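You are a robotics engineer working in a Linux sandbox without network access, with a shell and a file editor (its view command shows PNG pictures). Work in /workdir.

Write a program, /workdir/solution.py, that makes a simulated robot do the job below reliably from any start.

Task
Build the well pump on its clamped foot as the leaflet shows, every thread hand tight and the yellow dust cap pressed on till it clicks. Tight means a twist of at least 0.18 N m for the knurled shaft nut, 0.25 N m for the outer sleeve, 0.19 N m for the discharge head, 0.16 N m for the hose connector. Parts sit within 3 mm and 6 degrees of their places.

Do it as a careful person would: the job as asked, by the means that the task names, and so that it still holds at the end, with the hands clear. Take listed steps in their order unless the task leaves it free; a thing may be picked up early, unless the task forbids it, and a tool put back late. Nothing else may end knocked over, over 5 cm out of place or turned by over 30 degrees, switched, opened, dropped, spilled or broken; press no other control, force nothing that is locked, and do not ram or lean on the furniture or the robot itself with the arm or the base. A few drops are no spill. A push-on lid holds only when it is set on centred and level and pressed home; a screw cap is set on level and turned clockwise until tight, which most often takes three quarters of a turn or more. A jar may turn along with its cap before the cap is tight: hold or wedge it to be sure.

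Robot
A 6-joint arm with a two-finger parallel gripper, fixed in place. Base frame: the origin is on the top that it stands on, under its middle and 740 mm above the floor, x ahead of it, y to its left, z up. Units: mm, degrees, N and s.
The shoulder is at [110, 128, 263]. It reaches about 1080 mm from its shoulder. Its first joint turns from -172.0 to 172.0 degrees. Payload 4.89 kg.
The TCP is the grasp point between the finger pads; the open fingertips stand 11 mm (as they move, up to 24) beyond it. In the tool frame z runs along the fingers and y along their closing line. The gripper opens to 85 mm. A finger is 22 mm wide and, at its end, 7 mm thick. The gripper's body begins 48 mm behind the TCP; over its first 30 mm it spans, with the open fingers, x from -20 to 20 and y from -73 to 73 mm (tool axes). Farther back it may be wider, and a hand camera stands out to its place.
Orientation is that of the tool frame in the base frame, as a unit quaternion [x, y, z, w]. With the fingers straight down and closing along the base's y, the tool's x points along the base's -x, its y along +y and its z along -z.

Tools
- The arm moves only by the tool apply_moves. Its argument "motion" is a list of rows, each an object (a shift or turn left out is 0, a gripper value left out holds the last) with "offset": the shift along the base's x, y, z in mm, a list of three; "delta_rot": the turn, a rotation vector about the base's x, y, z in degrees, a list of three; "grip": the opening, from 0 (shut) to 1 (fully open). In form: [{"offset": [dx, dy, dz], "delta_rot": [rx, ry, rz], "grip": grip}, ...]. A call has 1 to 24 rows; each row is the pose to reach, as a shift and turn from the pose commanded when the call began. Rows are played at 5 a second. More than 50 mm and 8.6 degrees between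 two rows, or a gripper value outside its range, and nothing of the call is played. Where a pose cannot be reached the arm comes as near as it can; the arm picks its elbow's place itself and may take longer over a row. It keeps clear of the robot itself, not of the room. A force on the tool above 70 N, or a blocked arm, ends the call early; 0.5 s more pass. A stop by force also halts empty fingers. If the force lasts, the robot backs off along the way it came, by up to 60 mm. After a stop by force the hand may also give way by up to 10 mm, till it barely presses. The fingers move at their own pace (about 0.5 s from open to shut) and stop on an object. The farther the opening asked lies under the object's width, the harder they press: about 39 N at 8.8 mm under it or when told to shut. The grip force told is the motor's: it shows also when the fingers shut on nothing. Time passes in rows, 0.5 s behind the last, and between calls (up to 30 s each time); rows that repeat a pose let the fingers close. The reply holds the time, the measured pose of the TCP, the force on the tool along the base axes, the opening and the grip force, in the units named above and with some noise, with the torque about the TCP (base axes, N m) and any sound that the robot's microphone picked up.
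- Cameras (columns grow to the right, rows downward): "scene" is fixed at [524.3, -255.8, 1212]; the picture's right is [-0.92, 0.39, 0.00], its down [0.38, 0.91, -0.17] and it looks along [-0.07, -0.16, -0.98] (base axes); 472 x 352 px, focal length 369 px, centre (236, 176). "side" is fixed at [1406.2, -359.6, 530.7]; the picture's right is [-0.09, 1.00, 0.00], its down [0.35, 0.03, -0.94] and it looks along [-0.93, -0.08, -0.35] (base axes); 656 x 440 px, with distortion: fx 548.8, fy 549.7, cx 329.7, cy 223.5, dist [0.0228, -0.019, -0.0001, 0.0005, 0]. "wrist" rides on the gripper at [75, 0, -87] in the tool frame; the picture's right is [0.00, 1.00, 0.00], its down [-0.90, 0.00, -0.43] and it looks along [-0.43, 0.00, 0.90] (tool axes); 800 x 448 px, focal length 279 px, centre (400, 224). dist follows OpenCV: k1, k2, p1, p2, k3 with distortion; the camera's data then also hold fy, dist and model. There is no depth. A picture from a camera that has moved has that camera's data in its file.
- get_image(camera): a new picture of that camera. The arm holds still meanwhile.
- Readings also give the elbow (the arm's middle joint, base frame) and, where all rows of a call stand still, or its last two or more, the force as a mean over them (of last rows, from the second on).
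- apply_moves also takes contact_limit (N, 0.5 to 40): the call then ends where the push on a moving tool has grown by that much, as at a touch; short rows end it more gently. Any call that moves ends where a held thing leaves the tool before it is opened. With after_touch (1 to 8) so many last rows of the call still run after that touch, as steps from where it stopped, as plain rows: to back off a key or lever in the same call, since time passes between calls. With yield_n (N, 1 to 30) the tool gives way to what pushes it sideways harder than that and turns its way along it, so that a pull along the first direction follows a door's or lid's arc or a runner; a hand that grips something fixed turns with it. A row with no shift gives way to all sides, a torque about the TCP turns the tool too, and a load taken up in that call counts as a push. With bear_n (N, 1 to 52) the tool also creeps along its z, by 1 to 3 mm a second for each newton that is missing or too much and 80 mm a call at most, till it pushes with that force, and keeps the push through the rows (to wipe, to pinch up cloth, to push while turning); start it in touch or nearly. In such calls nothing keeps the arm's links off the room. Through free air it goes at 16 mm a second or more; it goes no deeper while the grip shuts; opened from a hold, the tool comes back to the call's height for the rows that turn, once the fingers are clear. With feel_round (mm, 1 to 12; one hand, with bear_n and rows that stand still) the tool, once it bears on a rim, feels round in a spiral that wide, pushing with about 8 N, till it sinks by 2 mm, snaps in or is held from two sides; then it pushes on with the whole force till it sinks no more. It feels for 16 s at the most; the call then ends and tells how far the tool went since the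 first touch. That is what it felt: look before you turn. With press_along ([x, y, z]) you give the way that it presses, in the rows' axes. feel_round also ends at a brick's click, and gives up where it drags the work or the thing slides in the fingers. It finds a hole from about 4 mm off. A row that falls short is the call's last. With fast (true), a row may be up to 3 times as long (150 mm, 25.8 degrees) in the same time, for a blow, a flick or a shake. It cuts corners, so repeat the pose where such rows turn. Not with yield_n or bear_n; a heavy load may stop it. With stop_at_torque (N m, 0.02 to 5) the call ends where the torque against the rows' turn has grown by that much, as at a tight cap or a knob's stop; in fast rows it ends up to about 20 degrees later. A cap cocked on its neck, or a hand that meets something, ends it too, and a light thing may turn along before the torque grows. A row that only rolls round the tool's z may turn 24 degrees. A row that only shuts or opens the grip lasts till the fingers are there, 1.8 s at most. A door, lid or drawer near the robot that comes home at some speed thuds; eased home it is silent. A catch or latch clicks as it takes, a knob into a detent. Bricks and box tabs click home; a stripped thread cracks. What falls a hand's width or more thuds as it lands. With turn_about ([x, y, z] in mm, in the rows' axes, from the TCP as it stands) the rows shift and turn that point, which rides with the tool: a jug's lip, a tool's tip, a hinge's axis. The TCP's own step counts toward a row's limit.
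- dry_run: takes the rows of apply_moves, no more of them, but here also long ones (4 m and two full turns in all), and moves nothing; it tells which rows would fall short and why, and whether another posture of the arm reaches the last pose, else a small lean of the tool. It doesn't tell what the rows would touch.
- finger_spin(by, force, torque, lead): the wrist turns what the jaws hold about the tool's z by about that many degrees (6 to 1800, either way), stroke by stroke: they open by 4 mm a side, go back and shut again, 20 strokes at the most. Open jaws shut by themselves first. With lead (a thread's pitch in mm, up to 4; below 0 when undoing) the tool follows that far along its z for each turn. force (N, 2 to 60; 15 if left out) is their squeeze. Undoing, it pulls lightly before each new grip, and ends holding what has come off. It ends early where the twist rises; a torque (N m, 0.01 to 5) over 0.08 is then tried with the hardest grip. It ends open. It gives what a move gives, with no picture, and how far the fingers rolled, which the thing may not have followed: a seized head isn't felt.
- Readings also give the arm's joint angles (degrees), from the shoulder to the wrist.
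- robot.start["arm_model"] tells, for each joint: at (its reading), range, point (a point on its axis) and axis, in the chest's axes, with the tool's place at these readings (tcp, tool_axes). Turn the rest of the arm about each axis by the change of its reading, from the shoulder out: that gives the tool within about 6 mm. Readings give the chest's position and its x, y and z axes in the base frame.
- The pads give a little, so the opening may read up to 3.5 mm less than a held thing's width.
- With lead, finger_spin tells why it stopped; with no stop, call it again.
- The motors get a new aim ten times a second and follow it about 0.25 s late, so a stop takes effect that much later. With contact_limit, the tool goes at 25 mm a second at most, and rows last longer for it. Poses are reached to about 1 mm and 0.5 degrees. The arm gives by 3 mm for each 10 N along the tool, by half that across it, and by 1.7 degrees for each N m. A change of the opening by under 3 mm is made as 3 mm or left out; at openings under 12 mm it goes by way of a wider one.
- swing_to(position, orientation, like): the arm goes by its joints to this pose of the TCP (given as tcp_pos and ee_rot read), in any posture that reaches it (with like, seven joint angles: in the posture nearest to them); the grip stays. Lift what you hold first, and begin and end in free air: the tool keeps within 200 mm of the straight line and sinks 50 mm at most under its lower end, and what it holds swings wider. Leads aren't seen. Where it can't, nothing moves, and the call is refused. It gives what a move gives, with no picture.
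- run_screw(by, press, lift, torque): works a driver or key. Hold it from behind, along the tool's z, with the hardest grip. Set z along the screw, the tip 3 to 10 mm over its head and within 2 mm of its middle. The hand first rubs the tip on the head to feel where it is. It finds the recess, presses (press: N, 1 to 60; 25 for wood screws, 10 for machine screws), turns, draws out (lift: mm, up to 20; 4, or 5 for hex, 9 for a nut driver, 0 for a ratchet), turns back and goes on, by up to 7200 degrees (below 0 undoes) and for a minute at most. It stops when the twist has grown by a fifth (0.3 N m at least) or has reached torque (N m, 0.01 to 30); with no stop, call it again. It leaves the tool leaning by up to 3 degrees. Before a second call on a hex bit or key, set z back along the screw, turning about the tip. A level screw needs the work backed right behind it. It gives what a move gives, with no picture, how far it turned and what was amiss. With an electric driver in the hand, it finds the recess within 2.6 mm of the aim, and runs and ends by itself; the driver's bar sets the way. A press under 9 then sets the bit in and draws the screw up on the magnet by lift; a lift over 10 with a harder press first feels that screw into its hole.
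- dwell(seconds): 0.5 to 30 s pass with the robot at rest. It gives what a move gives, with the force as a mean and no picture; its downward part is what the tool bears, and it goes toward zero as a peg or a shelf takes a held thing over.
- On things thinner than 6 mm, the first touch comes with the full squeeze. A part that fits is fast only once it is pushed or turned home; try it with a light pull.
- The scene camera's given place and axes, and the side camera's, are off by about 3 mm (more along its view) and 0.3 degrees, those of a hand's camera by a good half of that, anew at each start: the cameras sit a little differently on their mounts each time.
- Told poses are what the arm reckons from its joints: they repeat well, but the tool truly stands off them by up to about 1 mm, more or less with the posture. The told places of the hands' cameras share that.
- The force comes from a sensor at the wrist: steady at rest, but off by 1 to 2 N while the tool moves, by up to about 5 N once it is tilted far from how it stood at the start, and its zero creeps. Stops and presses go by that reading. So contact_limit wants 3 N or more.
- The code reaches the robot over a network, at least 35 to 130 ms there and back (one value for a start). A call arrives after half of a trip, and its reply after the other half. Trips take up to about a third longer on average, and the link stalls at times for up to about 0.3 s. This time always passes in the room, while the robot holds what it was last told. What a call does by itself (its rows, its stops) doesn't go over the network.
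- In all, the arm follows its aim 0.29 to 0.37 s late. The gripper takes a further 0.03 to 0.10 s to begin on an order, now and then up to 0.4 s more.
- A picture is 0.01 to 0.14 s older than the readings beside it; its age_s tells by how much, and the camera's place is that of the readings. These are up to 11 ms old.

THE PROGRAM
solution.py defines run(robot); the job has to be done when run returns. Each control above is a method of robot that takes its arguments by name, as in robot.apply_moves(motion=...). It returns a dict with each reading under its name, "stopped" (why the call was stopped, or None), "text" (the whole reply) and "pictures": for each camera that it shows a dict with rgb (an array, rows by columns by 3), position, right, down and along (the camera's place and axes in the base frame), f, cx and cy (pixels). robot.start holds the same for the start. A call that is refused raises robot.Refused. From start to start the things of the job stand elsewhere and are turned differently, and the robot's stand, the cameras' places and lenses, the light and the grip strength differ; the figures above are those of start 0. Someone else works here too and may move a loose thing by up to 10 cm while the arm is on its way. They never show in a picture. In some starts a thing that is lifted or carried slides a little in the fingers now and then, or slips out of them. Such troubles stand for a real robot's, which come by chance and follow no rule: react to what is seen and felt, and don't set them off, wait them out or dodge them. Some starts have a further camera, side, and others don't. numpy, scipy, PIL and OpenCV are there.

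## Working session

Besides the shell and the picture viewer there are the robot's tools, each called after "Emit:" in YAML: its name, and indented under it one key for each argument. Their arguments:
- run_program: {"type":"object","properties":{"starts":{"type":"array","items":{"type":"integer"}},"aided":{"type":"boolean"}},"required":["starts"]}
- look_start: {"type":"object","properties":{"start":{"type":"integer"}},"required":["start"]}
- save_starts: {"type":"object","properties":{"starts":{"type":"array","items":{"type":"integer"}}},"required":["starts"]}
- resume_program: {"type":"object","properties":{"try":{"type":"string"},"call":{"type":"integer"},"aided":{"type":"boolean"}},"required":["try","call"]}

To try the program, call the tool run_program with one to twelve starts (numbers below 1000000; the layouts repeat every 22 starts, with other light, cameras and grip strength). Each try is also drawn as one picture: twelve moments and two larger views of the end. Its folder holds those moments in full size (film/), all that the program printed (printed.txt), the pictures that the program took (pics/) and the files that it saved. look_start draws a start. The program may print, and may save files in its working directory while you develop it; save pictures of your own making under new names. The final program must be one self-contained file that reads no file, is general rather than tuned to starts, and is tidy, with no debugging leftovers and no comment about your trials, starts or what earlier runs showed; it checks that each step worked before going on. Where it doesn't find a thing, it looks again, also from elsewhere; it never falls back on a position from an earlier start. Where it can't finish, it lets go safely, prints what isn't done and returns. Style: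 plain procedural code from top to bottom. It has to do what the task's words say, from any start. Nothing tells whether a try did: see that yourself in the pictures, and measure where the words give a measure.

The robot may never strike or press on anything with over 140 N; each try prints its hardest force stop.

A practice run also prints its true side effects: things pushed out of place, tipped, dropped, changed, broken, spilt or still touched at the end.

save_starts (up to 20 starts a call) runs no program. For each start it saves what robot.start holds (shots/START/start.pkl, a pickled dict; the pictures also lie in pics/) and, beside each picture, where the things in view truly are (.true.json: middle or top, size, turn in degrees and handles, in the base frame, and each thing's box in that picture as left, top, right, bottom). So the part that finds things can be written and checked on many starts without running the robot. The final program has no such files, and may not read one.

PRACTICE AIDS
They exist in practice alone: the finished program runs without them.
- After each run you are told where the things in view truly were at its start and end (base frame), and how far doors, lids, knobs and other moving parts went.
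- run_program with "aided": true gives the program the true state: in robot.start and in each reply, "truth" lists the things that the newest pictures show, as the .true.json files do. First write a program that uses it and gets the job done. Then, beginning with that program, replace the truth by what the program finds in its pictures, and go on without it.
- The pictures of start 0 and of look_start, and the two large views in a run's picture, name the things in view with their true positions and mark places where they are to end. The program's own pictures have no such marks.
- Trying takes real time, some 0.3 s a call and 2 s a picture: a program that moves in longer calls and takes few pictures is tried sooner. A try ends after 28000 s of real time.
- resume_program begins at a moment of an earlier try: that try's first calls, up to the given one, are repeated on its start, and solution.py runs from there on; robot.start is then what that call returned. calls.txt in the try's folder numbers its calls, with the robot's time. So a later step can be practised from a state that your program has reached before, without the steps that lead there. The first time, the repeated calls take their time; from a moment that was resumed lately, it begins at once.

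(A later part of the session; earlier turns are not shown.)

```bash
cd /workdir; cat src/40_see.py src/42_bench.py src/43_find.py 
```

```text
# ---------------------------------------------------------------- pictures

MAT_COLOUR = np.array([74.0, 116.0, 94.0])


def as_view(picture):
    """A picture with its camera's pose, its colours balanced on the bench's green mat."""
    axes = np.column_stack([picture["right"], picture["down"], picture["along"]]).astype(float)
    rgb = np.asarray(picture["rgb"], np.float32)
    red, green, blue = cv2.split(cv2.blur(rgb, (3, 3)) + 4)
    greenish = (green > 1.2 * red) & (green > 1.05 * blue) & (green > 40)
    mat = np.median(rgb[greenish], axis=0) if greenish.mean() > 0.02 else MAT_COLOUR
    told = np.array(picture["position"], float), axes
    return SimpleNamespace(rgb=(rgb * (MAT_COLOUR / mat)).astype(np.float32), told=told, camera=told,
                           focal=np.array([picture["f"], picture.get("fy", picture["f"])], float),
                           centre=np.array([picture["cx"], picture["cy"]], float))


def project(view, points):
    local = (points - view.camera[0]) @ view.camera[1]
    return view.centre + view.focal * local[..., :2] / np.maximum(local[..., 2:], 1.0)


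def sight_lines(view, pixels):
    flat = (np.asarray(pixels, float) - view.centre) / view.focal
    return np.concatenate([flat, np.ones_like(flat[..., :1])], axis=-1) @ view.camera[1].T


def on_level(view, pixels, height):
    """Where these pixels lie on the level plane at this height."""
    lines = sight_lines(view, pixels)
    return view.camera[0] + lines * (height - view.camera[0][2]) / np.minimum(lines[..., 2:], -0.05)


def sample(view, image, points):
    """An image's values where these points show; zero outside the picture."""
    pixels = project(view, points).astype(np.float32).reshape(-1, 2)
    rows = np.resize(pixels, (len(pixels) // 1024 + 1, 1024, 2))
    values = cv2.remap(image, rows, None, cv2.INTER_LINEAR).reshape((-1,) + image.shape[2:])
    return values[:len(pixels)].reshape(points.shape[:-1] + image.shape[2:])


def ramp(value, low, high):
    return np.clip((value - low) / (high - low), 0, 1)


def colours(rgb):
    """How well each pixel fits each of the job's colours, from 0 to 1."""
    red, green, blue = np.moveaxis(rgb + 6, -1, 0)
    cool, warm, light = np.log(green / red), np.log(green / blue), (red + green + blue) / 3
    plain = ramp(np.abs(cool - 0.03), 0.26, 0.14) * ramp(np.abs(warm - 0.04), 0.3, 0.16)
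    mat = ramp(cool, 0.16, 0.3) * ramp(warm, 0.02, 0.09) * ramp(warm, 0.45, 0.3) * ramp(green, 22, 36)
    white = plain * ramp(light, 125, 170)
    brass = ramp(cool, 0.18, 0.02) * ramp(cool, -0.6, -0.4) * ramp(warm, 0.22, 0.42)
    return {"mat": mat, "solid": 1 - mat, "white": white, "brass": brass,
            "gleam": np.maximum(white, brass * ramp(light, 60, 85)),
            "paper": plain * ramp(light, 110, 150),
            "dark": plain * ramp(light, 115, 80),
            "steel": plain * ramp(light, 50, 80),
            "dim": ramp(light, 110, 75),
            "yellow": ramp(cool, -0.6, -0.4) * ramp(warm, 0.6, 0.9) * ramp(light, 90, 115),
            "red": ramp(cool, -0.4, -0.7) * ramp(warm, 0.5, 0.3)}


def tints(view):
    if not hasattr(view, "tints"):
        view.tints = colours(cv2.GaussianBlur(view.rgb, (0, 0), 0.6))
    return view.tints


def placed(points, spots):
    """The points of a model at each of many spots (x, y, yaw) on the bench."""
    cos, sin = np.cos(np.radians(spots[:, 2:])), np.sin(np.radians(spots[:, 2:]))
    x, y, z = points.T
    return np.stack([spots[:, :1] + cos * x - sin * y, spots[:, 1:2] + sin * x + cos * y, z + 0 * cos], axis=-1)


def best_spot(score, spots, steps):
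    """The spot that scores best, refined from the best of these in ever smaller steps, and its score."""
    scores = np.concatenate([score(spots[k:k + 4000]) for k in range(0, len(spots), 4000)])
    nudges = grid(*[(-1, -0.5, 0, 0.5, 1) if step else (0,) for step in steps]) * steps
    for scale in (1, 1, 0.5, 0.25, 0.12):
        spots = spots[np.argmax(scores)] + nudges * scale
        scores = score(spots)
    return spots[np.argmax(scores)], scores.max()


def rim_points(view, pose, rim, reach):
    """Points, in a part's frame, of the sharpest edges near a rim: (height, radius, how the colour changes outward)."""
    height, radius, change = rim
    spokes = np.array([heading(angle) for angle in range(0, 360, 5)])
    steps = np.arange(-reach - 0.3, reach + 0.31, 0.1)
    points = spokes[:, None] * (radius + steps)[:, None] + UP * height
    shades = (sample(view, view.rgb, pose[0] + points @ pose[1].T) * change).mean(axis=2)
    slopes = ndimage.gaussian_filter1d(shades, 3, axis=1, order=1, mode="nearest")
    sharpest = slopes.argmax(axis=1)
    clear = (slopes.max(axis=1) > 0.5) & (sharpest > 2) & (sharpest < len(steps) - 3)
    return points[np.arange(len(spokes)), sharpest][clear]


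def fit_rim(view, pose, rim, reaches=(3.0, 1.5, 0.9)):
    """A part's pose slid across its axis to fit a rim, the rim's radius, and the share of the rim that showed."""
    circle = np.array([0.0, 0.0, rim[1]])
    for reach in reaches:
        points = rim_points(view, pose, rim, reach)[:, :2]
        if len(points) < 10:
            return pose, rim[1], 0.0
        slack = 0.1 if reach == reaches[-1] else 3.0

        def misses(circle):
            return np.append(np.linalg.norm(points - circle[:2], axis=1) - circle[2], slack * (circle[2] - rim[1]))

        circle = least_squares(misses, [0.0, 0.0, rim[1]], loss="soft_l1", f_scale=0.1).x
        circle = least_squares(misses, circle, loss="cauchy", f_scale=0.15).x
        pose = compose(pose, (circle * [1, 1, 0], np.eye(3)))
    return pose, circle[2], np.sum(np.abs(misses(circle)[:-1]) < 0.3) / 72


def corner_bearing(view, centre, radius, change=1):
    """Which way a corner of a hexagon points, and how plainly, given how the colour changes outward."""
    angles = np.arange(0, 360, 3)
    spokes = np.array([heading(angle) for angle in angles])
    shades = sum(sample(view, view.rgb, centre + spokes * radius * scale) for scale in (0.94, 1, 1.06))
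    shades = (shades * change).mean(axis=1)
    wave = -np.mean(shades * np.exp(6j * np.radians(angles))) / 3
    return np.degrees(np.angle(wave)) / 6, abs(wave)

# ---------------------------------------------------------------- the bench and the leaflet

LEAFLET_SIZE, LEAFLET_LEAN = np.array([211.0, 305.0]), 29.0


def bench_mask(view):
    """The largest stretch of mat in a picture."""
    labels, count = ndimage.label(ndimage.binary_opening(tints(view)["mat"] > 0.6, iterations=2))
    return labels == 1 + np.argmax(np.bincount(labels.ravel(), minlength=2)[1:])


def loose_things(view):
    """Rough places of the patches that the mat surrounds."""
    mat = bench_mask(view)
    labels, count = ndimage.label(ndimage.binary_fill_holes(mat) & (tints(view)["mat"] < 0.2))
    middles = ndimage.center_of_mass(labels > 0, labels, [k for k in range(1, count + 1) if np.sum(labels == k) > 12])
    return on_level(view, np.reshape(middles, (-1, 2))[:, ::-1], 10)


def find_leaflet(views, middle):
    """The pose of the middle of the leaflet's lower edge, with y pointing behind it."""
    half, tall = LEAFLET_SIZE

    def on_sheet(points):
        return np.insert(points, 1, 0, axis=1) @ turn([-LEAFLET_LEAN, 0, 0]).T + UP * 5

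    def frame(margin):
        across, up = np.linspace(-half, half, 8) * 0.9, tall * np.array([0.05, 0.15, 0.3, 0.55, 0.85])
        return on_sheet(np.vstack([grid(across, (-margin, tall + margin)), grid((-half - margin, half + margin), up)]))

    inside, around = np.vstack([frame(-9), on_sheet(grid((-130, 0, 130), (70, 150)))]), frame(9)
    layers = []
    for view in views:
        sheet = cv2.morphologyEx(tints(view)["paper"], cv2.MORPH_CLOSE, np.ones((7, 7)))
        printed = ramp(cv2.blur(sheet - tints(view)["paper"], (21, 21)), 0, 0.08)
        layers.append((view, (sheet * (0.3 + 0.7 * printed) - tints(view)["mat"]).astype(np.float32)))

    def score(spots):
        return sum(sample(view, layer, placed(inside, spots)).mean(axis=1)
                   - 0.8 * sample(view, layer, placed(around, spots)).mean(axis=1) for view, layer in layers)

    spots = grid(np.arange(-640, 641, 20), np.arange(-640, 641, 20), np.arange(0, 360, 7.5))
    behind = -spots[:, 0] * np.sin(np.radians(spots[:, 2])) + spots[:, 1] * np.cos(np.radians(spots[:, 2]))
    facing = (behind > 100) & (behind > 0.5 * np.hypot(spots[:, 0], spots[:, 1]))
    spot, fit = best_spot(score, spots[facing] + [middle[0], middle[1], 0], (20, 20, 6))
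    log('leaflet', spot, fit)  #DBG
    return standing_at(*spot)

# ---------------------------------------------------------------- finding the parts

def likeness(views, marks, spots):
    """How well a thing's marks show at each spot, from 0 to 1, in the two views that show them best."""
    scores = np.ones((len(views), len(spots)))
    for colour, points in marks:
        there = placed(points, spots)
        scores *= [sample(view, tints(view)[colour], there).mean(axis=1) for view in views]
    return np.sort(scores ** (1 / len(marks)), axis=0)[-2:].mean(axis=0)


def sightings(views, kind, places, most):
    """The best few (score, spot) for a kind of thing near these places."""
    yaws = {SLEEVE.name: range(0, 180, 15), CONNECTOR.name: range(0, 360, 20), FOOT.name: range(0, 180, 15)}.get(kind.name, (0,))
    spots = np.column_stack([places, np.zeros(len(places))])
    spots = spots[likeness(views, kind.marks[:1], spots) > 0.3]
    spots = spots[likeness(views, kind.marks[-1:], spots) > 0.25]
    spots = np.vstack([spots + [0, 0, yaw] for yaw in yaws])
    scores, found = likeness(views, kind.marks, spots), []
    while len(found) < most and len(spots):
        best = spots[np.argmax(scores)]
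        spot, score = best_spot(lambda trials: likeness(views, kind.marks, trials), best[None], (3, 3, 8 * (len(yaws) > 1)))
        found.append((score, spot))
        apart = np.linalg.norm(spots[:, :2] - best[:2], axis=1) > 25
        spots, scores = spots[apart], scores[apart]
    return found


def part_at(kind, spot):
    """A part as it waits on the mat; the long ones lie, with their upper end toward the spot's yaw."""
    if not hasattr(kind, "side_grip"):
        return SimpleNamespace(kind=kind, pose=standing_at(*spot))
    axis = heading(spot[2])
    middle = np.array([spot[0], spot[1], 29.5 if kind is SLEEVE else 16])
    return SimpleNamespace(kind=kind, pose=(middle - axis * kind.height / 2, frame_along(axis)))


def middle_of(part):
    return part.pose[0] + part.pose[1][:, 2] * part.kind.height / 2


def bench_places(cell, step):
    """Places on the bench in front of the leaflet."""
    along = (cell.middle - cell.leaflet[0]) @ cell.leaflet[1][:, 0]
    places = grid(np.arange(along - 750, along + 750, step), np.arange(-580, 60, step), (0,))
    return cell.leaflet[0] + places @ cell.leaflet[1].T


def mat_places(cell, views):
    """Places within easy reach, and how much of what lies round each is mat."""
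    places = bench_places(cell, 30)
    reach = np.linalg.norm((places - SHOULDER)[:, :2], axis=1)
    places = places[(reach > 360) & (reach < 760)]
    around = places[:, None] + circles(0, 45, 95)
    shares = [sample(view, ndimage.binary_fill_holes(bench_mask(view)).astype(np.float32), around) for view in views]
    return places, np.max(shares, axis=0).mean(axis=1)


def find_parts(cell, views):
    """The parts still to be fitted that these views show; each thing goes to the kind that it is most like."""
    places = bench_places(cell, 5)
    for solid in fixed_solids(cell):
        places = places[distance_to(places + UP * 5, solid) > 4]
    wanted = [step.kind.name for step in cell.steps]
    found = [(score, part_at(kind, spot)) for kind in KINDS if kind.name in wanted
             for score, spot in sightings(views, kind, places[:, :2], 2 * wanted.count(kind.name) + 3)]
    parts = []
    for score, part in sorted(found, key=lambda entry: -entry[0] * entry[1].kind.trust):
        body = moved_balls(part_balls(part.kind), part.pose)
        taken = [solid for other in parts for solid in part_solids(other)]
        inside = clearance(np.append(middle_of(part), 0)[None], taken) < 6 or clearance(body, taken) < -8
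        if score > 0.62 and part.kind.name in wanted and not inside:
            wanted.remove(part.kind.name)
            parts.append(part)
            part.score = score  #DBG
    return parts


def edge_bearing(view, spot, half_length, half_width, height):
    """The yaw near the spot's that runs along and across the straight edges of a thing."""
    along, across = np.arange(-half_length, half_length, 0.5), np.arange(-half_width, half_width, 0.5)
    shades = sample(view, view.rgb, placed(grid(along, across, (height,)), spot[None])[0]).mean(axis=1)
    shades = shades.reshape(len(along), len(across))
    slope = ndimage.gaussian_filter(shades, 2, order=(1, 0)) + 1j * ndimage.gaussian_filter(shades, 2, order=(0, 1))
    slope = slope[5:-5, 5:-5]
    return spot[2] + np.degrees(np.angle(np.sum(slope ** 4 / (np.abs(slope) ** 2.5 + 1e-6)))) / 4


def sleeve_ends(view, spot):
    """The lying sleeve's spot, from its two ends and the seam of the band at its lower end, and how plainly they show."""
    along, across = np.arange(-85, 85.1, 0.25), np.arange(-20, 21, 2.0)
    points = grid(along, across, (0,))
    points[:, 2] = 29.5 + np.sqrt(29 ** 2 - points[:, 1] ** 2)
    shades = np.log(sample(view, view.rgb, placed(points, spot[None])[0]) + 10).reshape(len(along), len(across), 3)
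    edges = np.sqrt(np.linalg.norm(ndimage.gaussian_filter1d(shades, 2, axis=0, order=1), axis=2)).mean(axis=1)
    edges = ndimage.gaussian_filter1d(edges, 2)
    trials = grid(np.arange(-20, 20.1, 0.25), (1, -1))
    low, seam, plain, high = (np.interp(trials[:, 0] + trials[:, 1] * at, along, edges) for at in (-61.7, -54.3, 54.3, 61.7))
    scores = np.cbrt(np.maximum(low - plain, 0) * np.maximum(seam - plain, 0) * np.maximum(high - plain, 0))
    shift, way = trials[np.argmax(scores)]
    return spot + heading(spot[2]) * shift + [0, 0, 90 - 90 * way], scores.max()


def fit_lying(view, part):
    """A lying part's place and direction from a close picture, and how like it the picture is."""
    kind, middle = part.kind, middle_of(part)
    spot = np.array([middle[0], middle[1], bearing(part.pose[1][:, 2])])
    nudges = grid(np.arange(-9, 9.1, 0.75), np.arange(-9, 9.1, 0.75), (0,))
    for _ in range(3):
        spot[2] = edge_bearing(view, spot, *((48, 22, 52) if kind is SLEEVE else (23, 13, 29)))
        scores = likeness([view], kind.marks, spot + nudges)
        spot = spot + np.average(nudges, axis=0, weights=np.exp(80 * (scores - scores.max())))
    if kind is SLEEVE:
        spot, plain = sleeve_ends(view, spot)
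        log('band', spot, plain)  #DBG
        return part_at(kind, spot).pose, 4 * plain
    return part_at(kind, spot).pose, scores.max()
```

```bash
cd /workdir; cat src/44_survey.py src/50_grasp.py src/55_handle.py
```

```text
# ---------------------------------------------------------------- looking about

LOOK_DISTANCE = 235


def scenery_at(leaflet):
    """The leaflet on its stand and the partition behind it, as solids."""
    half, tall = LEAFLET_SIZE
    sheet = compose(leaflet, (np.zeros(3), turn([-LEAFLET_LEAN, 0, 0])))
    return [box(sheet, (-half - 8, -8, 0), (half + 8, 100, tall + 8)), box(leaflet, (-1200, 170, 0), (1200, 340, 450))]


def snap(cell):
    play(cell, [cell.aim] * 2)
    reply = cell.robot.get_image(camera="wrist")
    cell.truth = reply.get("truth", [])  #DBG
    view = as_view(reply["pictures"]["wrist"])
    view.camera = compose(view.told, cell.camera_error)
    return view


def viewpoints(cell, place, yaws, leans):
    """Tool poses that bring the hand camera to this place, best first."""
    balls, solids, found = hand_balls(85), all_solids(cell), []
    for lean in leans:
        for yaw in yaws:
            axes = hand_rotation(yaw, lean)
            pose = place - axes @ cell.mount[0], axes
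            room = room_at(pose, balls, solids)
            if room > 12:
                roll = abs(arm_joints(pose)[5] - cell.reply["joint angles"][-1])
                found.append((min(room, 30) - roll / 20 - abs(lean - leans[0]), pose))
    return [pose for score, pose in sorted(found, key=lambda entry: -entry[0])]


def look_from(cell, place, yaws, leans):
    """A picture with the hand camera at this place; None if the arm can't get it there."""
    for pose in viewpoints(cell, place, yaws, leans)[:12:2]:
        if travel(cell, pose, 85):
            return snap(cell)
    return None


def survey_views(cell, columns, rows):
    """Pictures from above the bench, at these distances beside the parts' middle and before the leaflet."""
    origin, axes = cell.leaflet
    along, across = (cell.middle - origin) @ axes[:, 0], bearing(axes[:, 1])
    if (cell.aim[0] - cell.middle) @ axes[:, 0] > 0:
        columns = columns[::-1]
    views = []
    for k, column in enumerate(columns):
        for row in rows[::(-1) ** k]:
            for share in (1, 0.75, 0.5):
                place = origin + axes @ [along + column * share, -row, 450]
                view = look_from(cell, place, (across, across + 180), (-10, -25))
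                if view is not None:
                    views.append(view)
                    break
    return views


def calibrate(cell):
    """Look at the foot's dark seal from all sides, to fix both the shaft's place and how the hand camera sits."""
    seal, sightings = (55, 10, 1), []
    yaws = np.arange(0, 360, 60) + bearing(cell.foot[0] - SHOULDER) + 30
    for k, yaw in enumerate(yaws):
        view = look_from(cell, cell.foot[0] + heading(yaw + 90) * 40 * (-1) ** k + UP * (55 + LOOK_DISTANCE), (yaw,), (-25,))
        if view is not None:
            pose, radius, share = fit_rim(view, cell.foot, seal, (4.5, 3.0, 1.5, 0.9))
            log('seal', yaw, pose[0], radius, share)  #DBG
            if share > 0.4:
                sightings.append((view, project(view, pose[0] + UP * 55)))
    if len(sightings) < 3:
        return False

    def misses(guess):
        gaps = []
        for view, pixel in sightings:
            view.camera = compose(view.told, (guess[2:5], turn(guess[5:])))
            gaps += list((on_level(view, pixel, 55)[:2] - guess[:2]) / 0.3)
        return np.concatenate([gaps, guess[2:5] / 1.7, guess[5:] / 0.17])

    best = least_squares(misses, np.concatenate([cell.foot[0][:2], np.zeros(6)])).x
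    log('calib', best, 'res', misses(best)[:-6] * .3)  #DBG
    cell.camera_error = best[2:5], turn(best[5:])
    cell.foot = standing_at(best[0], best[1], bearing(cell.foot[1][:, 0]))
    return np.abs(misses(best)).max() < 6


def take_stock(cell):
    """Survey the bench for the parts still to be fitted, more widely if some don't show."""
    views = []
    for columns, rows in (((-330, 0, 330), (140, 350)), ((-560, -170, 170, 560), (60, 250, 440))):
        views += survey_views(cell, columns, rows)
        if cell.foot is None and not find_foot(cell, views):
            continue
        for view in views:
            view.camera = compose(view.told, cell.camera_error)
        cell.parts, cell.mat = find_parts(cell, views), mat_places(cell, views)
        versus(cell)  #DBG
        if len(cell.parts) == len(cell.steps):
            return
    if cell.foot is None:
        raise Unfinished("the pump's foot wasn't found")


def find_foot(cell, views):
    for score, spot in sorted(sightings(views, FOOT, bench_places(cell, 5)[:, :2], 3), key=lambda entry: -entry[0]):
        log('foot', score, spot)  #DBG
        cell.foot = standing_at(*spot)
        if score > 0.65 and calibrate(cell):
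            return True
    cell.foot = None
    return False


def is_there(view, part):
    """Bring a part's place up to date from a close picture; False if it doesn't show where it was."""
    middle = middle_of(part)
    spot = np.array([middle[0], middle[1], bearing(part.pose[1][:, 2])])
    marks = part.kind.marks if is_lying(part) else part.kind.upright_marks
    nudges = grid(np.arange(-9, 9.1, 1), np.arange(-9, 9.1, 1), (0,))
    scores = likeness([view], marks, spot + nudges)
    part.score = scores.max()  #DBG
    if scores.max() < 0.66:
        return False
    part.pose = shifted(part.pose, np.average(nudges, axis=0, weights=np.exp(60 * (scores - scores.max()))))
    return True


def inspect(cell, part, yaws):
    """Look straight down on a part and fix its pose. False if it, or a thing near it, is no longer where it was."""
    middle = middle_of(part)
    place = middle * [1, 1, 2] + UP * LOOK_DISTANCE
    view = look_from(cell, place, yaws, (-25,)) or look_from(cell, place, range(0, 360, 15), (-25, -10, -35, 5))
    if view is None:
        outward = unit((middle - SHOULDER) * [1, 1, 0]) * np.sign(550 - np.linalg.norm(middle[:2]))
        view = look_from(cell, place + outward * 70, range(0, 360, 15), (-25, -10, -35, 5))
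    if view is None or not is_there(view, part):
        log('not there', part.kind.name, view is None, getattr(part, 'score', 0))  #DBG
        return False
    if is_lying(part):
        part.pose, share = fit_lying(view, part)
    else:
        part.pose, radius, share = fit_rim(view, part.pose, part.kind.rim)
        log('rim', part.pose[0] - middle, radius - part.kind.rim[1], share)  #DBG
    for other in cell.parts:
        column, row = project(view, middle_of(other))
        plain = np.linalg.norm(middle_of(other) - middle) < 170 and 40 < row < 215
        if other is not part and plain and not hidden(cell, view, other) and not is_there(view, other):
            log('neighbour gone', other.kind.name, other.score, middle_of(other))  #DBG
            cell.doubt = True
    return share > 0.35


def hidden(cell, view, part):
    """Whether something may stand between the camera and a part."""
    sight = ball_row(middle_of(part), view.camera[0], part.kind.outline[0][0])
    return clearance(sight[sight[:, 2] > 45], all_solids(cell, part)) < 5


def open_cell(robot):
    """Take in the bench from the first pictures and lift the hand clear of whatever it starts beside."""
    cell = SimpleNamespace(robot=robot, held=None, foot=None, parts=[], steps=list(STEPS), doubt=False, missed=[], clicks=0,
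                           pump=[(36, 0, 22), (26, 0, 55), (5.8, 0, 137), (4, 0, 152)],
                           camera_error=(np.zeros(3), np.eye(3)))
    note(cell, robot.start)
    cell.aim = cell.tool
    scene, wrist = as_view(robot.start["pictures"]["scene"]), as_view(robot.start["pictures"]["wrist"])
    cell.mount = compose(inverse(cell.tool), wrist.told)
    cell.middle = np.median(loose_things(scene), axis=0)
    cell.leaflet = find_leaflet([scene, wrist], cell.middle)
    cell.scenery = scenery_at(cell.leaflet)
    play(cell, [raised(cell.aim, height) for height in np.linspace(cell.aim[0][2], 520, 10)], 85)
    swing = turn(UP * wrap(bearing(cell.middle - SHOULDER) - bearing(cell.aim[0] - SHOULDER)))
    play(cell, swing_between(cell.aim, (SHOULDER + swing @ (cell.aim[0] - SHOULDER), swing @ cell.aim[1])))
    return cell

# ---------------------------------------------------------------- choosing a grasp

def is_lying(part):
    return abs(part.pose[1][2, 2]) < 0.7


def grasp_pose(part, yaw, lean):
    """The tool's pose for gripping a part, and the part's width there."""
    axes = hand_rotation(yaw, lean)
    if is_lying(part):
        width, along, depth = part.kind.side_grip
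        middle = part.pose[0] + part.pose[1][:, 2] * along
        return (middle - axes[:, 2] * (fingertip(width) - depth), axes), width
    width, low = part.kind.grip
    side = 1 if lean <= 0 else -1
    corner = part.pose[0] + UP * low + heading(yaw) * side * 11 * np.cos(np.radians(2 * lean))
    return (corner - axes @ [-11 * side, 0, fingertip(width)], axes), width


def grasp_options(cell, part, leans, yaws):
    """The grasps of a part that have room and haven't just failed, best first."""
    solids, options = all_solids(cell, part), []
    for lean, yaw in grid(leans, yaws):
        pose, width = grasp_pose(part, yaw, lean)
        gap = min(85, width + 14)
        balls = hand_balls(gap)
        if room_at(pose, balls, solids) < 3 or any(len(line_between(pose, missed, 8, 4)) == 1 for missed in cell.missed[-3:]):
            continue
        for back in (UP, -pose[1][:, 2]):
            above = shifted(pose, back * 45 / back[2] ** 0.5)
            room = min(room_at(step, balls, solids) for step in line_between(above, pose, 12, 8) + [above])
            if room >= 3:
                score = min(room, 20) - abs(arm_joints(pose)[5]) / 40 - abs(lean - leans[0]) / 3
                options.append(SimpleNamespace(pose=pose, above=above, width=width, gap=gap, yaw=yaw, lean=lean, score=score))
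                break
    return sorted(options, key=lambda option: -option.score)


def way_out(cell):
    """Poses that lift the part just gripped: straight up, or first a little aside where something overhangs it."""
    solids, balls = all_solids(cell), carried_balls(cell.gap, cell.held)

    def way(aside):
        low, high = shifted(cell.aim, UP * 7), shifted(cell.aim, aside + UP * 50)
        return ([low] + line_between(low, shifted(low, aside), 10, 8) if aside.any() else []) + line_between(
            shifted(low, aside), high, 15, 8)

    def merit(aside):
        rooms = [min(room_at(pose, balls, solids), 8) for pose in way(aside)]
        return min(rooms[-3:]) + 0.5 * min(rooms) - np.linalg.norm(aside) / 20

    asides = [np.zeros(3)] + [heading(angle) * length for length in (15, 30, 45) for angle in range(0, 360, 30)]
    return way(asides[0] if merit(asides[0]) > 8 else max(asides, key=merit))


# ---------------------------------------------------------------- picking up and putting down

ALL_YAWS = range(0, 360, 10)


def held_pose(cell):
    return compose(cell.tool, cell.held.in_hand)


def tool_for(part, pose):
    return compose(pose, inverse(part.in_hand))


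def holding(cell):
    return cell.held is not None and abs(cell.gap - cell.held.width) < 4


def pick_up(cell, part, grasp):
    """Grip a part and lift it a little. False if the fingers met something or didn't get it."""
    log('PICK', part.kind.name, part.pose[0], grasp.yaw, grasp.lean, grasp.score)  #DBG
    if not travel(cell, grasp.above, grasp.gap):
        cell.missed.append(grasp.pose)
        return False
    if feel_toward(cell, grasp.pose, 6):
        set_gap(cell, max(0, grasp.width - 12))
        if abs(cell.gap - grasp.width) < 3.5 and (is_lying(part) or note_grip(cell, part, grasp)):
            part.in_hand, part.width, part.open_gap = compose(inverse(cell.tool), part.pose), cell.gap, grasp.gap
            cell.held = part
            play(cell, way_out(cell))
            return holding(cell)
        brief(cell, 'bad grip')  #DBG
        set_gap(cell, grasp.gap)
    cell.missed.append(grasp.pose)
    glide(cell, grasp.above, step=20)
    return False


def note_grip(cell, part, grasp):
    """See how an upright part sits in the shut fingers. False if it doesn't show there."""
    view = snap(cell)
    seen, radius, share = fit_rim(view, part.pose, part.kind.rim)
    shift, closing = seen[0] - part.pose[0], cell.tool[1][:, 1]
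    log('  grip', shift @ turn(UP * grasp.yaw), radius - part.kind.rim[1], share, cell.gap, cell.reply['finger_force'], 'y', (seen[0] - cell.tool[0]) @ closing)  #DBG
    true_in_hand(cell, part, view, 'grip')  #DBG
    if grasp.lean > -15:
        shift = closing * (shift @ closing)
    yaw = corner_bearing(view, seen[0] + UP * 10, 5.6)[0] if part.kind is IMPELLER else 0
    part.pose = standing_at(*(part.pose[0] + shift)[:2], yaw)
    return share > 0.2


def release(cell):
    part, cell.held = cell.held, None
    set_gap(cell, part.open_gap)


def room_for(cell, poses):
    """How well the hand can bring the held part to all these poses and open there; under 1 if it can't."""
    part = cell.held
    tools = [tool_for(part, pose) for pose in poses]
    room = min(room_at(tool, hand_balls(part.open_gap), all_solids(cell, part)) for tool in tools)
    return room if room < 1 else min(room, 15) + 12 - abs(arm_joints(tools[0])[5]) / 15


def free_places(cell, part):
    """Bare places on the mat within easy reach, the roomiest first."""
    places, on_mat = cell.mat
    room = np.min([distance_to(places + UP * z, solid) for solid in all_solids(cell, part) for z in (10, 120)], axis=0)
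    merit = np.minimum(room, 170) + 400 * on_mat - np.abs(np.linalg.norm((places - SHOULDER)[:, :2], axis=1) - 540) / 6
    merit -= np.linalg.norm(places - cell.foot[0], axis=1) / 8 + 3 * np.maximum(0, np.abs(bearing((places - SHOULDER).T)) - 70)
    return places[np.argsort(-merit)][:12]


def put_down(cell, poses_at):
    """Set the held part on a bare place, in the best of the poses that poses_at gives for that place."""
    part = cell.held
    for place in free_places(cell, part):
        merit, pose = max([(room_for(cell, (pose, shifted(pose, UP * 40))), pose) for pose in poses_at(place)],
                          key=lambda entry: entry[0], default=(0, None))
        log('PUT', place, merit)  #DBG
        if merit > 4 and travel(cell, tool_for(part, shifted(pose, UP * 30))):
            feel_toward(cell, tool_for(part, shifted(pose, -UP * 12)), 5)
            part.pose = pose
            release(cell)
            back = -cell.aim[1][:, 2] if cell.aim[1][2, 2] > -0.75 else UP
            glide(cell, shifted(cell.aim, back * 50), step=20)
            return True
        if not holding(cell):
            return False
    return False


def upright_poses(place):
    return [standing_at(place[0], place[1], yaw) for yaw in range(0, 360, 15)]


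def raising_grasps(cell, part):
    """Grasps of a lying part from its upper end, with which the hand can stand it up."""
    leans = (-45, -37, -30) if part.kind is SLEEVE else (-45, -50, -40)
    return grasp_options(cell, part, leans, (bearing(part.pose[1][:, 2]),))


def lying_poses(cell, place):
    """The ways to lay the held part at this place so that it can be stood up from there."""
    trials = [part_at(cell.held.kind, (place[0], place[1], yaw)) for yaw in range(0, 360, 15)]
    return [trial.pose for trial in trials if any(grasp.score > 14 for grasp in raising_grasps(cell, trial))]


def put_back(cell):
    """Set the held part down on the mat as it is, standing or lying."""
    if abs(held_pose(cell)[1][2, 2]) > 0.7:
        return put_down(cell, upright_poses)
    return put_down(cell, lambda place: lying_poses(cell, place))


def stand_up(cell, part):
    """Stand a lying part on its lower end, or first lay it where the hand can get at its upper end."""
    grasps = raising_grasps(cell, part)
    if grasps:
        return pick_up(cell, part, grasps[0]) and put_down(cell, upright_poses)
    top = bearing(part.pose[1][:, 2])
    grasps = grasp_options(cell, part, sorted(range(-40, 41, 5), key=abs), (top, top + 180))
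    return bool(grasps) and pick_up(cell, part, grasps[0]) and put_back(cell)


def fetch(cell, step):
    """Pick up a part for this step, held as the step needs it. False if things aren't as they were last seen."""
    for _ in range(5):
        parts = sorted([part for part in cell.parts if part.kind is step.kind],
                       key=lambda part: np.linalg.norm(part.pose[0] - cell.foot[0]))
        if not parts:
            return False
        choices = ((part, grasp_options(cell, part, step.leans, ALL_YAWS)) for part in parts if not is_lying(part))
        part, grasps = next((choice for choice in choices if choice[1]), (parts[0], []))
        if not inspect(cell, part, [grasp.yaw for grasp in grasps[:1]]):
            return False
        if cell.doubt and not cell.surveyed:
            return False
        if is_lying(part):
            if not stand_up(cell, part):
                return False
            continue
        yaws = [grasp.yaw for grasp in grasps[:1]]
        grasps = grasp_options(cell, part, step.leans, yaws) or grasp_options(cell, part, step.leans, ALL_YAWS)
        if grasps:
            return pick_up(cell, part, grasps[0])
        grasps = grasp_options(cell, part, (-10, 0, -20, 15, -30, 30, -45, 45), ALL_YAWS)
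        if not (grasps and pick_up(cell, part, grasps[0]) and put_down(cell, upright_poses)):
            return False
    return False
```

```bash
cd /workdir; cat src/60_fit.py ex/dbg.py
```

```text
# ---------------------------------------------------------------- fitting the parts

def pump_top(cell):
    return max(stretch[2] for stretch in cell.pump)


def on_axis(cell, height, axes):
    return cell.foot[0] + UP * height, axes


def bring_over(cell, step, spins):
    """Hold the part over the pump, on its axis. False if it didn't get there."""
    part, hover = cell.held, pump_top(cell) + 16
    part.aim = max([cell.foot[1] @ turn(UP * spin) for spin in spins],
                   key=lambda axes: room_for(cell, [on_axis(cell, height, axes) for height in (step.seat, hover)]))
    goal = tool_for(part, on_axis(cell, hover, part.aim))
    arrived = travel(cell, goal) and glide(cell, goal) and holding(cell)
    true_in_hand(cell, part, snap(cell), 'over')  #DBG
    return arrived


def lower_to(cell, height, limit, slack=2.0):
    """Lower the held part to about this height, feeling round for the way in where it catches."""
    for catch in range(4):
        before = held_pose(cell)[0][2]
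        feel_toward(cell, shifted(cell.aim, UP * (height - 4 - compose(cell.aim, cell.held.in_hand)[0][2])), limit)
        if holding(cell) and held_pose(cell)[0][2] > height + slack:
            play(cell, [cell.aim] * 2, bear_n=8, feel_round=2.5, press_along=[0, 0, -1])
            brief(cell, 'felt round')  #DBG
        if not holding(cell) or held_pose(cell)[0][2] < height + slack or before - held_pose(cell)[0][2] < 1:
            break
    return holding(cell) and held_pose(cell)[0][2] < height + slack


def rise(cell):
    """Go straight up till the fingertips, and what they hold, are above the pump."""
    for _ in range(3):
        balls = moved_balls(carried_balls(cell.gap, cell.held), cell.aim)
        if glide(cell, shifted(cell.aim, UP * max(0, pump_top(cell) + 18 - np.min(balls[:, 2] - balls[:, 3]))), step=25):
            return


def leave_on_pump(cell, step):
    part = cell.held
    cell.parts = [other for other in cell.parts if other is not part]
    release(cell)
    cell.pump = cell.pump + [(radius, low + step.seat, high + step.seat) for radius, low, high in step.kind.outline]
    return part


def reach_for(cell, part, height):
    """Bring the open fingers round a part that is on the pump with its lower end at this height."""
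    goal = tool_for(part, on_axis(cell, height, part.aim))
    if np.linalg.norm(goal[0] - cell.aim[0]) > 12 or abs(cell.gap - part.open_gap) > 12:
        rise(cell)
        glide(cell, shifted(goal, UP * (cell.aim[0][2] - goal[0][2])), part.open_gap)
        feel_toward(cell, goal, 8)
    else:
        glide(cell, goal, part.open_gap)


def take_back(cell, part):
    """Grip the part between the fingers, which didn't sit right, to lift it off the pump again."""
    set_gap(cell, max(0, part.width - 12))
    cell.held = part
    if not holding(cell):
        raise Unfinished(f"the {part.kind.name} doesn't sit right and can't be taken off")
    cell.pump = cell.pump[:-len(part.kind.outline)]
    cell.parts.append(part)


def feel_top(cell, step, lean=0):
    """How far above its due height the fingertips, on either side of the pump's axis, meet the part fitted last."""
    axes = hand_rotation(bearing(cell.aim[1][:, 1]) - 90, lean)
    tips = axes @ [-11 if lean else 0, 0, fingertip(step.feeler)]
    cell.due = cell.foot[0] + UP * (step.seat + step.kind.height) - tips, axes
    rise(cell)
    glide(cell, shifted(cell.due, UP * (pump_top(cell) + 18 - step.seat - step.kind.height)), step.feeler, step=20)
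    feel_toward(cell, shifted(cell.due, -UP * 5), 4)
    log('  top', proud(cell))  #DBG
    return proud(cell)


def proud(cell):
    return cell.tool[0][2] - cell.due[0][2]


def press(cell, most):
    """Push straight down, step by step, up to this force or till something clicks in."""
    clicks = cell.clicks
    for _ in range(70):
        if cell.force[2] > most or cell.clicks > clicks:
            break
        play(cell, [shifted(cell.aim, -UP * np.clip((most - cell.force[2]) / 15, 0.8, 2.5))])
    log('  pressed', proud(cell), cell.force, cell.clicks)  #DBG


def slide_on(cell, step):
    """Fit a part that goes to its seat freely."""
    if not (bring_over(cell, step, range(0, 360, 15)) and lower_to(cell, step.seat, step.push)):
        return False
    leave_on_pump(cell, step)
    return True


def press_on(cell, step):
    """Fit a part that is tight on the shaft: pushed down as far as the grip holds, then pressed home with the fingertips."""
    if not (bring_over(cell, step, range(0, 360, 60 if step.kind is IMPELLER else 15))
            and lower_to(cell, step.entered, step.push, slack=6)):
        return False
    feel_toward(cell, shifted(cell.aim, UP * (step.seat - 3 - held_pose(cell)[0][2])), 25)
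    brief(cell, 'pushed')  #DBG
    cell.foot = shifted(cell.foot, np.clip(held_pose(cell)[0] - cell.foot[0], -1.5, 1.5) * [0.35, 0.35, 0])
    part = leave_on_pump(cell, step)
    feel_top(cell, step, -30)
    press(cell, 35)
    if proud(cell) > 0.6:
        press(cell, 55)
    height = step.seat + proud(cell)
    if height < step.seat + 1.5:
        return True
    reach_for(cell, part, height)
    take_back(cell, part)
    return False


def twist_reading(cell, count):
    """The mean clockwise twist that the hand gives, as the wrist reads it."""
    readings = []
    for _ in range(count):
        readings.append(cell.reply["ft_torque"][2])
        note(cell, cell.robot.dwell(seconds=0.5))
    return np.mean(readings)


def tighten(cell, width, twist):
    """Grip hard and turn clockwise, degree by degree, up to this twist or till the fingers slip. Gives the twist reached."""
    open_gap, zero = cell.gap, twist_reading(cell, 8)
    set_gap(cell, max(0, width - 14))
    readings = []
    while len(readings) < 40 and sum(readings[-3:]) < 3 * twist and max(readings, default=0) < twist + 0.2:
        play(cell, [(cell.aim[0], turn(-UP * (0.6 if len(readings) < 3 else 1.3)) @ cell.aim[1])])
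        readings.append(cell.reply["ft_torque"][2] - zero)
    reached = np.mean(readings[-15:]) if len(readings) == 40 else max(np.mean(readings[-3:]), readings[-1] - 0.15)
    log('  twist', np.array(readings), reached, zero, cell.gap)  #DBG
    set_gap(cell, open_gap)
    return reached


def spin(cell, by, **options):
    """Turn what the fingers are round, stroke by stroke. Gives how many turns they rolled."""
    note(cell, cell.robot.finger_spin(by=by, **options))
    cell.aim = cell.tool
    brief(cell, 'spin')  #DBG
    return abs(cell.reply.get("fingers rolled", by)) / 360


def run_down(cell, step, part, height):
    """Spin a threaded part down from this height till it resists."""
    left = (height - step.seat) / step.pitch
    while left > -1.5:
        reach_for(cell, part, step.seat + max(0, left) * step.pitch)
        left -= max(0.2, spin(cell, 360 if left < 2 else 720, lead=step.pitch, torque=step.spin, force=15))
        if cell.reply["stopped"]:
            break
    reach_for(cell, part, step.seat + max(0, left) * step.pitch)


def screw_on(cell, step):
    """Set a threaded part on, run it down and make it hand tight. One that jams is undone and taken off."""
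    if not (bring_over(cell, step, range(0, 360, 15)) and lower_to(cell, step.entered, step.push, slack=4.5)):
        return False
    part, height = leave_on_pump(cell, step), step.entered
    for _ in range(3):
        run_down(cell, step, part, height)
        on_flats = step.kind is CONNECTOR and go_to_flats(cell, step)
        tight = tighten(cell, 32 if on_flats else part.width, step.twist) >= step.least + 0.015
        height = step.seat + feel_top(cell, step)
        if tight and height < step.seat + 2.2:
            return True
        if tight:
            break
    reach_for(cell, part, height)
    spin(cell, -min(1800, 360 * (max(0, step.entered - height) / step.pitch + 1)), lead=-step.pitch, force=40)
    take_back(cell, part)
    return False


def go_to_flats(cell, step):
    """Bring the open fingers beside two flats of the connector's hexagon. False if they stay at its barb."""
    barb, gap, yaw = cell.aim, cell.gap, bearing(cell.aim[1][:, 1]) - 90
    rise(cell)
    view = look_from(cell, cell.foot[0] + UP * (pump_top(cell) + 160), (yaw, yaw - 30, yaw + 30), (-25, -10))
    grip = barb
    if view is not None:
        corner, plain = corner_bearing(view, cell.foot[0] + UP * (step.seat + 20), 17.3, (1, 0, -1))
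        log('  flats', corner, plain); tru(cell, CONNECTOR.name)  #DBG
        grip, gap = (cell.foot[0] + UP * (step.seat + 11 + fingertip(32)), hand_rotation(yaw + wrap(corner - yaw, 60))), 52
    if travel(cell, shifted(grip, UP * 50), gap):
        feel_toward(cell, grip, 8)
    return view is not None


def snap_on(cell, step):
    """Set the cap on the connector and press it till it clicks."""
    clicks = cell.clicks
    if not (bring_over(cell, step, range(0, 360, 15)) and lower_to(cell, step.seat + 1.5, step.push)):
        return False
    part = leave_on_pump(cell, step)
    feel_top(cell, step)
    press(cell, 25 if cell.clicks > clicks else 56)
    height = step.seat + proud(cell)
    if cell.clicks > clicks and height < step.seat + 2:
        return True
    reach_for(cell, part, height)
    take_back(cell, part)
    return False


def step_for(kind, seat, fit, leans, push=6, **more):
    """seat: the height of the fitted part's lower end; push: the force that counts as touching down."""
    return SimpleNamespace(kind=kind, seat=seat, fit=fit, leans=leans, push=push, **more)


ASLANT, STRAIGHT = (-25, -35, -45), (0,)
STEPS = [step_for(RING, 22, slide_on, ASLANT),
         *[step for stage in range(4) for step in (step_for(IMPELLER, 57 + 17 * stage, press_on, ASLANT, 12, entered=128, feeler=20),
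                                                   step_for(BOWL, 54 + 17 * stage, slide_on, ASLANT))],
         step_for(SPIDER, 122, slide_on, ASLANT),
         step_for(BUSH, 124.5, press_on, ASLANT, 10, entered=129, feeler=13),
         step_for(NUT, 142, screw_on, STRAIGHT, entered=150.5, pitch=1.25, spin=0.2, twist=0.27, least=0.18, feeler=12),
         step_for(SLEEVE, 44, screw_on, STRAIGHT, entered=50, pitch=1.5, spin=0.35, twist=0.4, least=0.25, feeler=50),
         step_for(HEAD, 158.7, screw_on, STRAIGHT, 8, entered=163, pitch=1.5, spin=0.25, twist=0.3, least=0.19, feeler=28),
         step_for(POPPET, 173.5, slide_on, STRAIGHT, 12),
         step_for(CONNECTOR, 186, screw_on, STRAIGHT, entered=191, pitch=1.5, spin=0.15, twist=0.29, least=0.16, feeler=12),
         step_for(CAP, 214.5, snap_on, STRAIGHT, feeler=0)]


# ---------------------------------------------------------------- the job

def clear_hand(cell):
    """After a step that didn't work: lift the hand and set down whatever it holds."""
    if cell.held is not None and not holding(cell):
        log('LOST', cell.held.kind.name)  #DBG
        cell.parts = [part for part in cell.parts if part is not cell.held]
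        release(cell)
    if np.linalg.norm((cell.tool[0] - cell.foot[0])[:2]) < 60:
        rise(cell)
    if cell.held is not None and put_back(cell):
        return True
    if cell.held is not None and holding(cell):
        raise Unfinished(f"there is no place to set the {cell.held.kind.name} down")
    cell.held = None
    set_gap(cell, 85)
    return False


def carry_out(cell, step):
    cell.surveyed = False
    for _ in range(10):
        cell.doubt = False
        if fetch(cell, step) and step.fit(cell, step):
            rise(cell)
            return
        log('RETRY')  #DBG
        if not clear_hand(cell):
            take_stock(cell)
            cell.surveyed = True
    raise Unfinished(f"the {step.kind.name} couldn't be fitted")


def run(robot):
    cell = open_cell(robot)
    try:
        if not cell.parts:  #DBG
         take_stock(cell)
        while cell.steps:
            carry_out(cell, cell.steps[0])
            cell.steps.pop(0)
            save_state(cell)  #DBG
        print("The pump is built.")
    except Unfinished as reason:
        print(f"Stopped: {reason}. Not done:", ", ".join(step.kind.name for step in cell.steps))
    glide(cell, raised(cell.aim, 400))
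np.set_printoptions(precision=2,suppress=True,linewidth=200)
VERB=[0]
def log(*a): print(*[round(float(x),2) if isinstance(x,(float,np.floating)) else x for x in a])
def short(s): 
    import re
    return re.sub(r'stopped in row \d+: |; the commanded pose.*','',s or '').replace('the force on the tool changed by as much as was asked','TOUCH')
def brief(cell,tag=''):
    r=cell.reply
    ex=[l for l in r['text'].split('\n') if l.split(':')[0] not in ('t','tcp_pos','ee_rot','contact_force','ft_torque','finger_gap','finger_force','joint angles','elbow','chest position','chest axes',"joints allow a turn about the tool's z of") and not l.startswith('stopped in')]
    h=getattr(cell,'held',None)
    b='' if h is None or cell.foot is None else 'part %s'%(compose(cell.tool,h.in_hand)[0]-cell.foot[0]).round(1)
    print('  ',tag,'t',r['t'],b or r['tcp_pos'],'F',r['contact_force'],'g',r['finger_gap'],r['finger_force'],short(r['stopped']),[e for e in ex if not e.startswith(('mean f','stops so','strokes','stopped: '))] or '')
def log_move(cell,options):
    if VERB[0] or cell.reply['stopped'] or 'out of reach' in cell.reply['text'] or 'sound' in cell.reply['text'] or 'heard' in cell.reply['text']: brief(cell,str(options) if options else '')
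def versus(cell):
    T=cell.robot.start.get('truth',[])
    out=[]
    for p in cell.parts:
        C=[np.array(t['centre'][:2]) for t in T if t['name']==p.kind.name]
        d=min([np.linalg.norm(c-middle_of(p)[:2]) for c in C],default=-1)
        out.append('%s %.2f/%.0f'%(p.kind.name.split()[-1][:3],p.score,d))
    log(len(out),*out)
def tru(cell,name):
    for t in getattr(cell,'truth',[]):
        if t['name']==name and np.linalg.norm((t['centre']-cell.foot[0])[:2])<30: log('   truth',t['centre'],t['foot_top_z'],t['yaw'],t['tilt'])
def true_in_hand(cell,part,view,tag):
    import pickle
    T=[t for t in getattr(cell,'truth',[]) if t['name']==part.kind.name]
    pickle.dump(dict(tag=tag,name=part.kind.name,tool=cell.tool,told=view.told,camera=view.camera,pose=part.pose,in_hand=getattr(part,'in_hand',None),truth=T,t=cell.reply['t'],gap=cell.gap),open('inhand.pkl','ab'))
    if T:
        t=min(T,key=lambda t:np.linalg.norm(t['centre']-cell.tool[0]))
        log('   true',(t['centre']-cell.tool[0])@cell.tool[1],'tilt',t['tilt'],'yaw',t['yaw'],'off axis',(t['centre']-cell.foot[0])[:2] if np.linalg.norm((t['centre']-cell.foot[0])[:2])<20 else '')
def save_state(cell):
    import pickle
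    d={k:v for k,v in vars(cell).items() if k not in('robot','steps','reply')}
    d['left']=len(cell.steps)
    pickle.dump(d,open('state%02d.pkl'%(17-len(cell.steps)),'wb'))
    log('== DONE',17-len(cell.steps),'t',cell.reply['t'])
def load_state(robot,path):
    import pickle
    d=pickle.load(open(path,'rb')); cell=SimpleNamespace(**d,robot=robot,steps=STEPS[17-d['left']:])
    for p in cell.parts: p.kind=[k for k in KINDS if k.name==p.kind.name][0]
    cell.clicks=0; note(cell,robot.start)
    return cell
```

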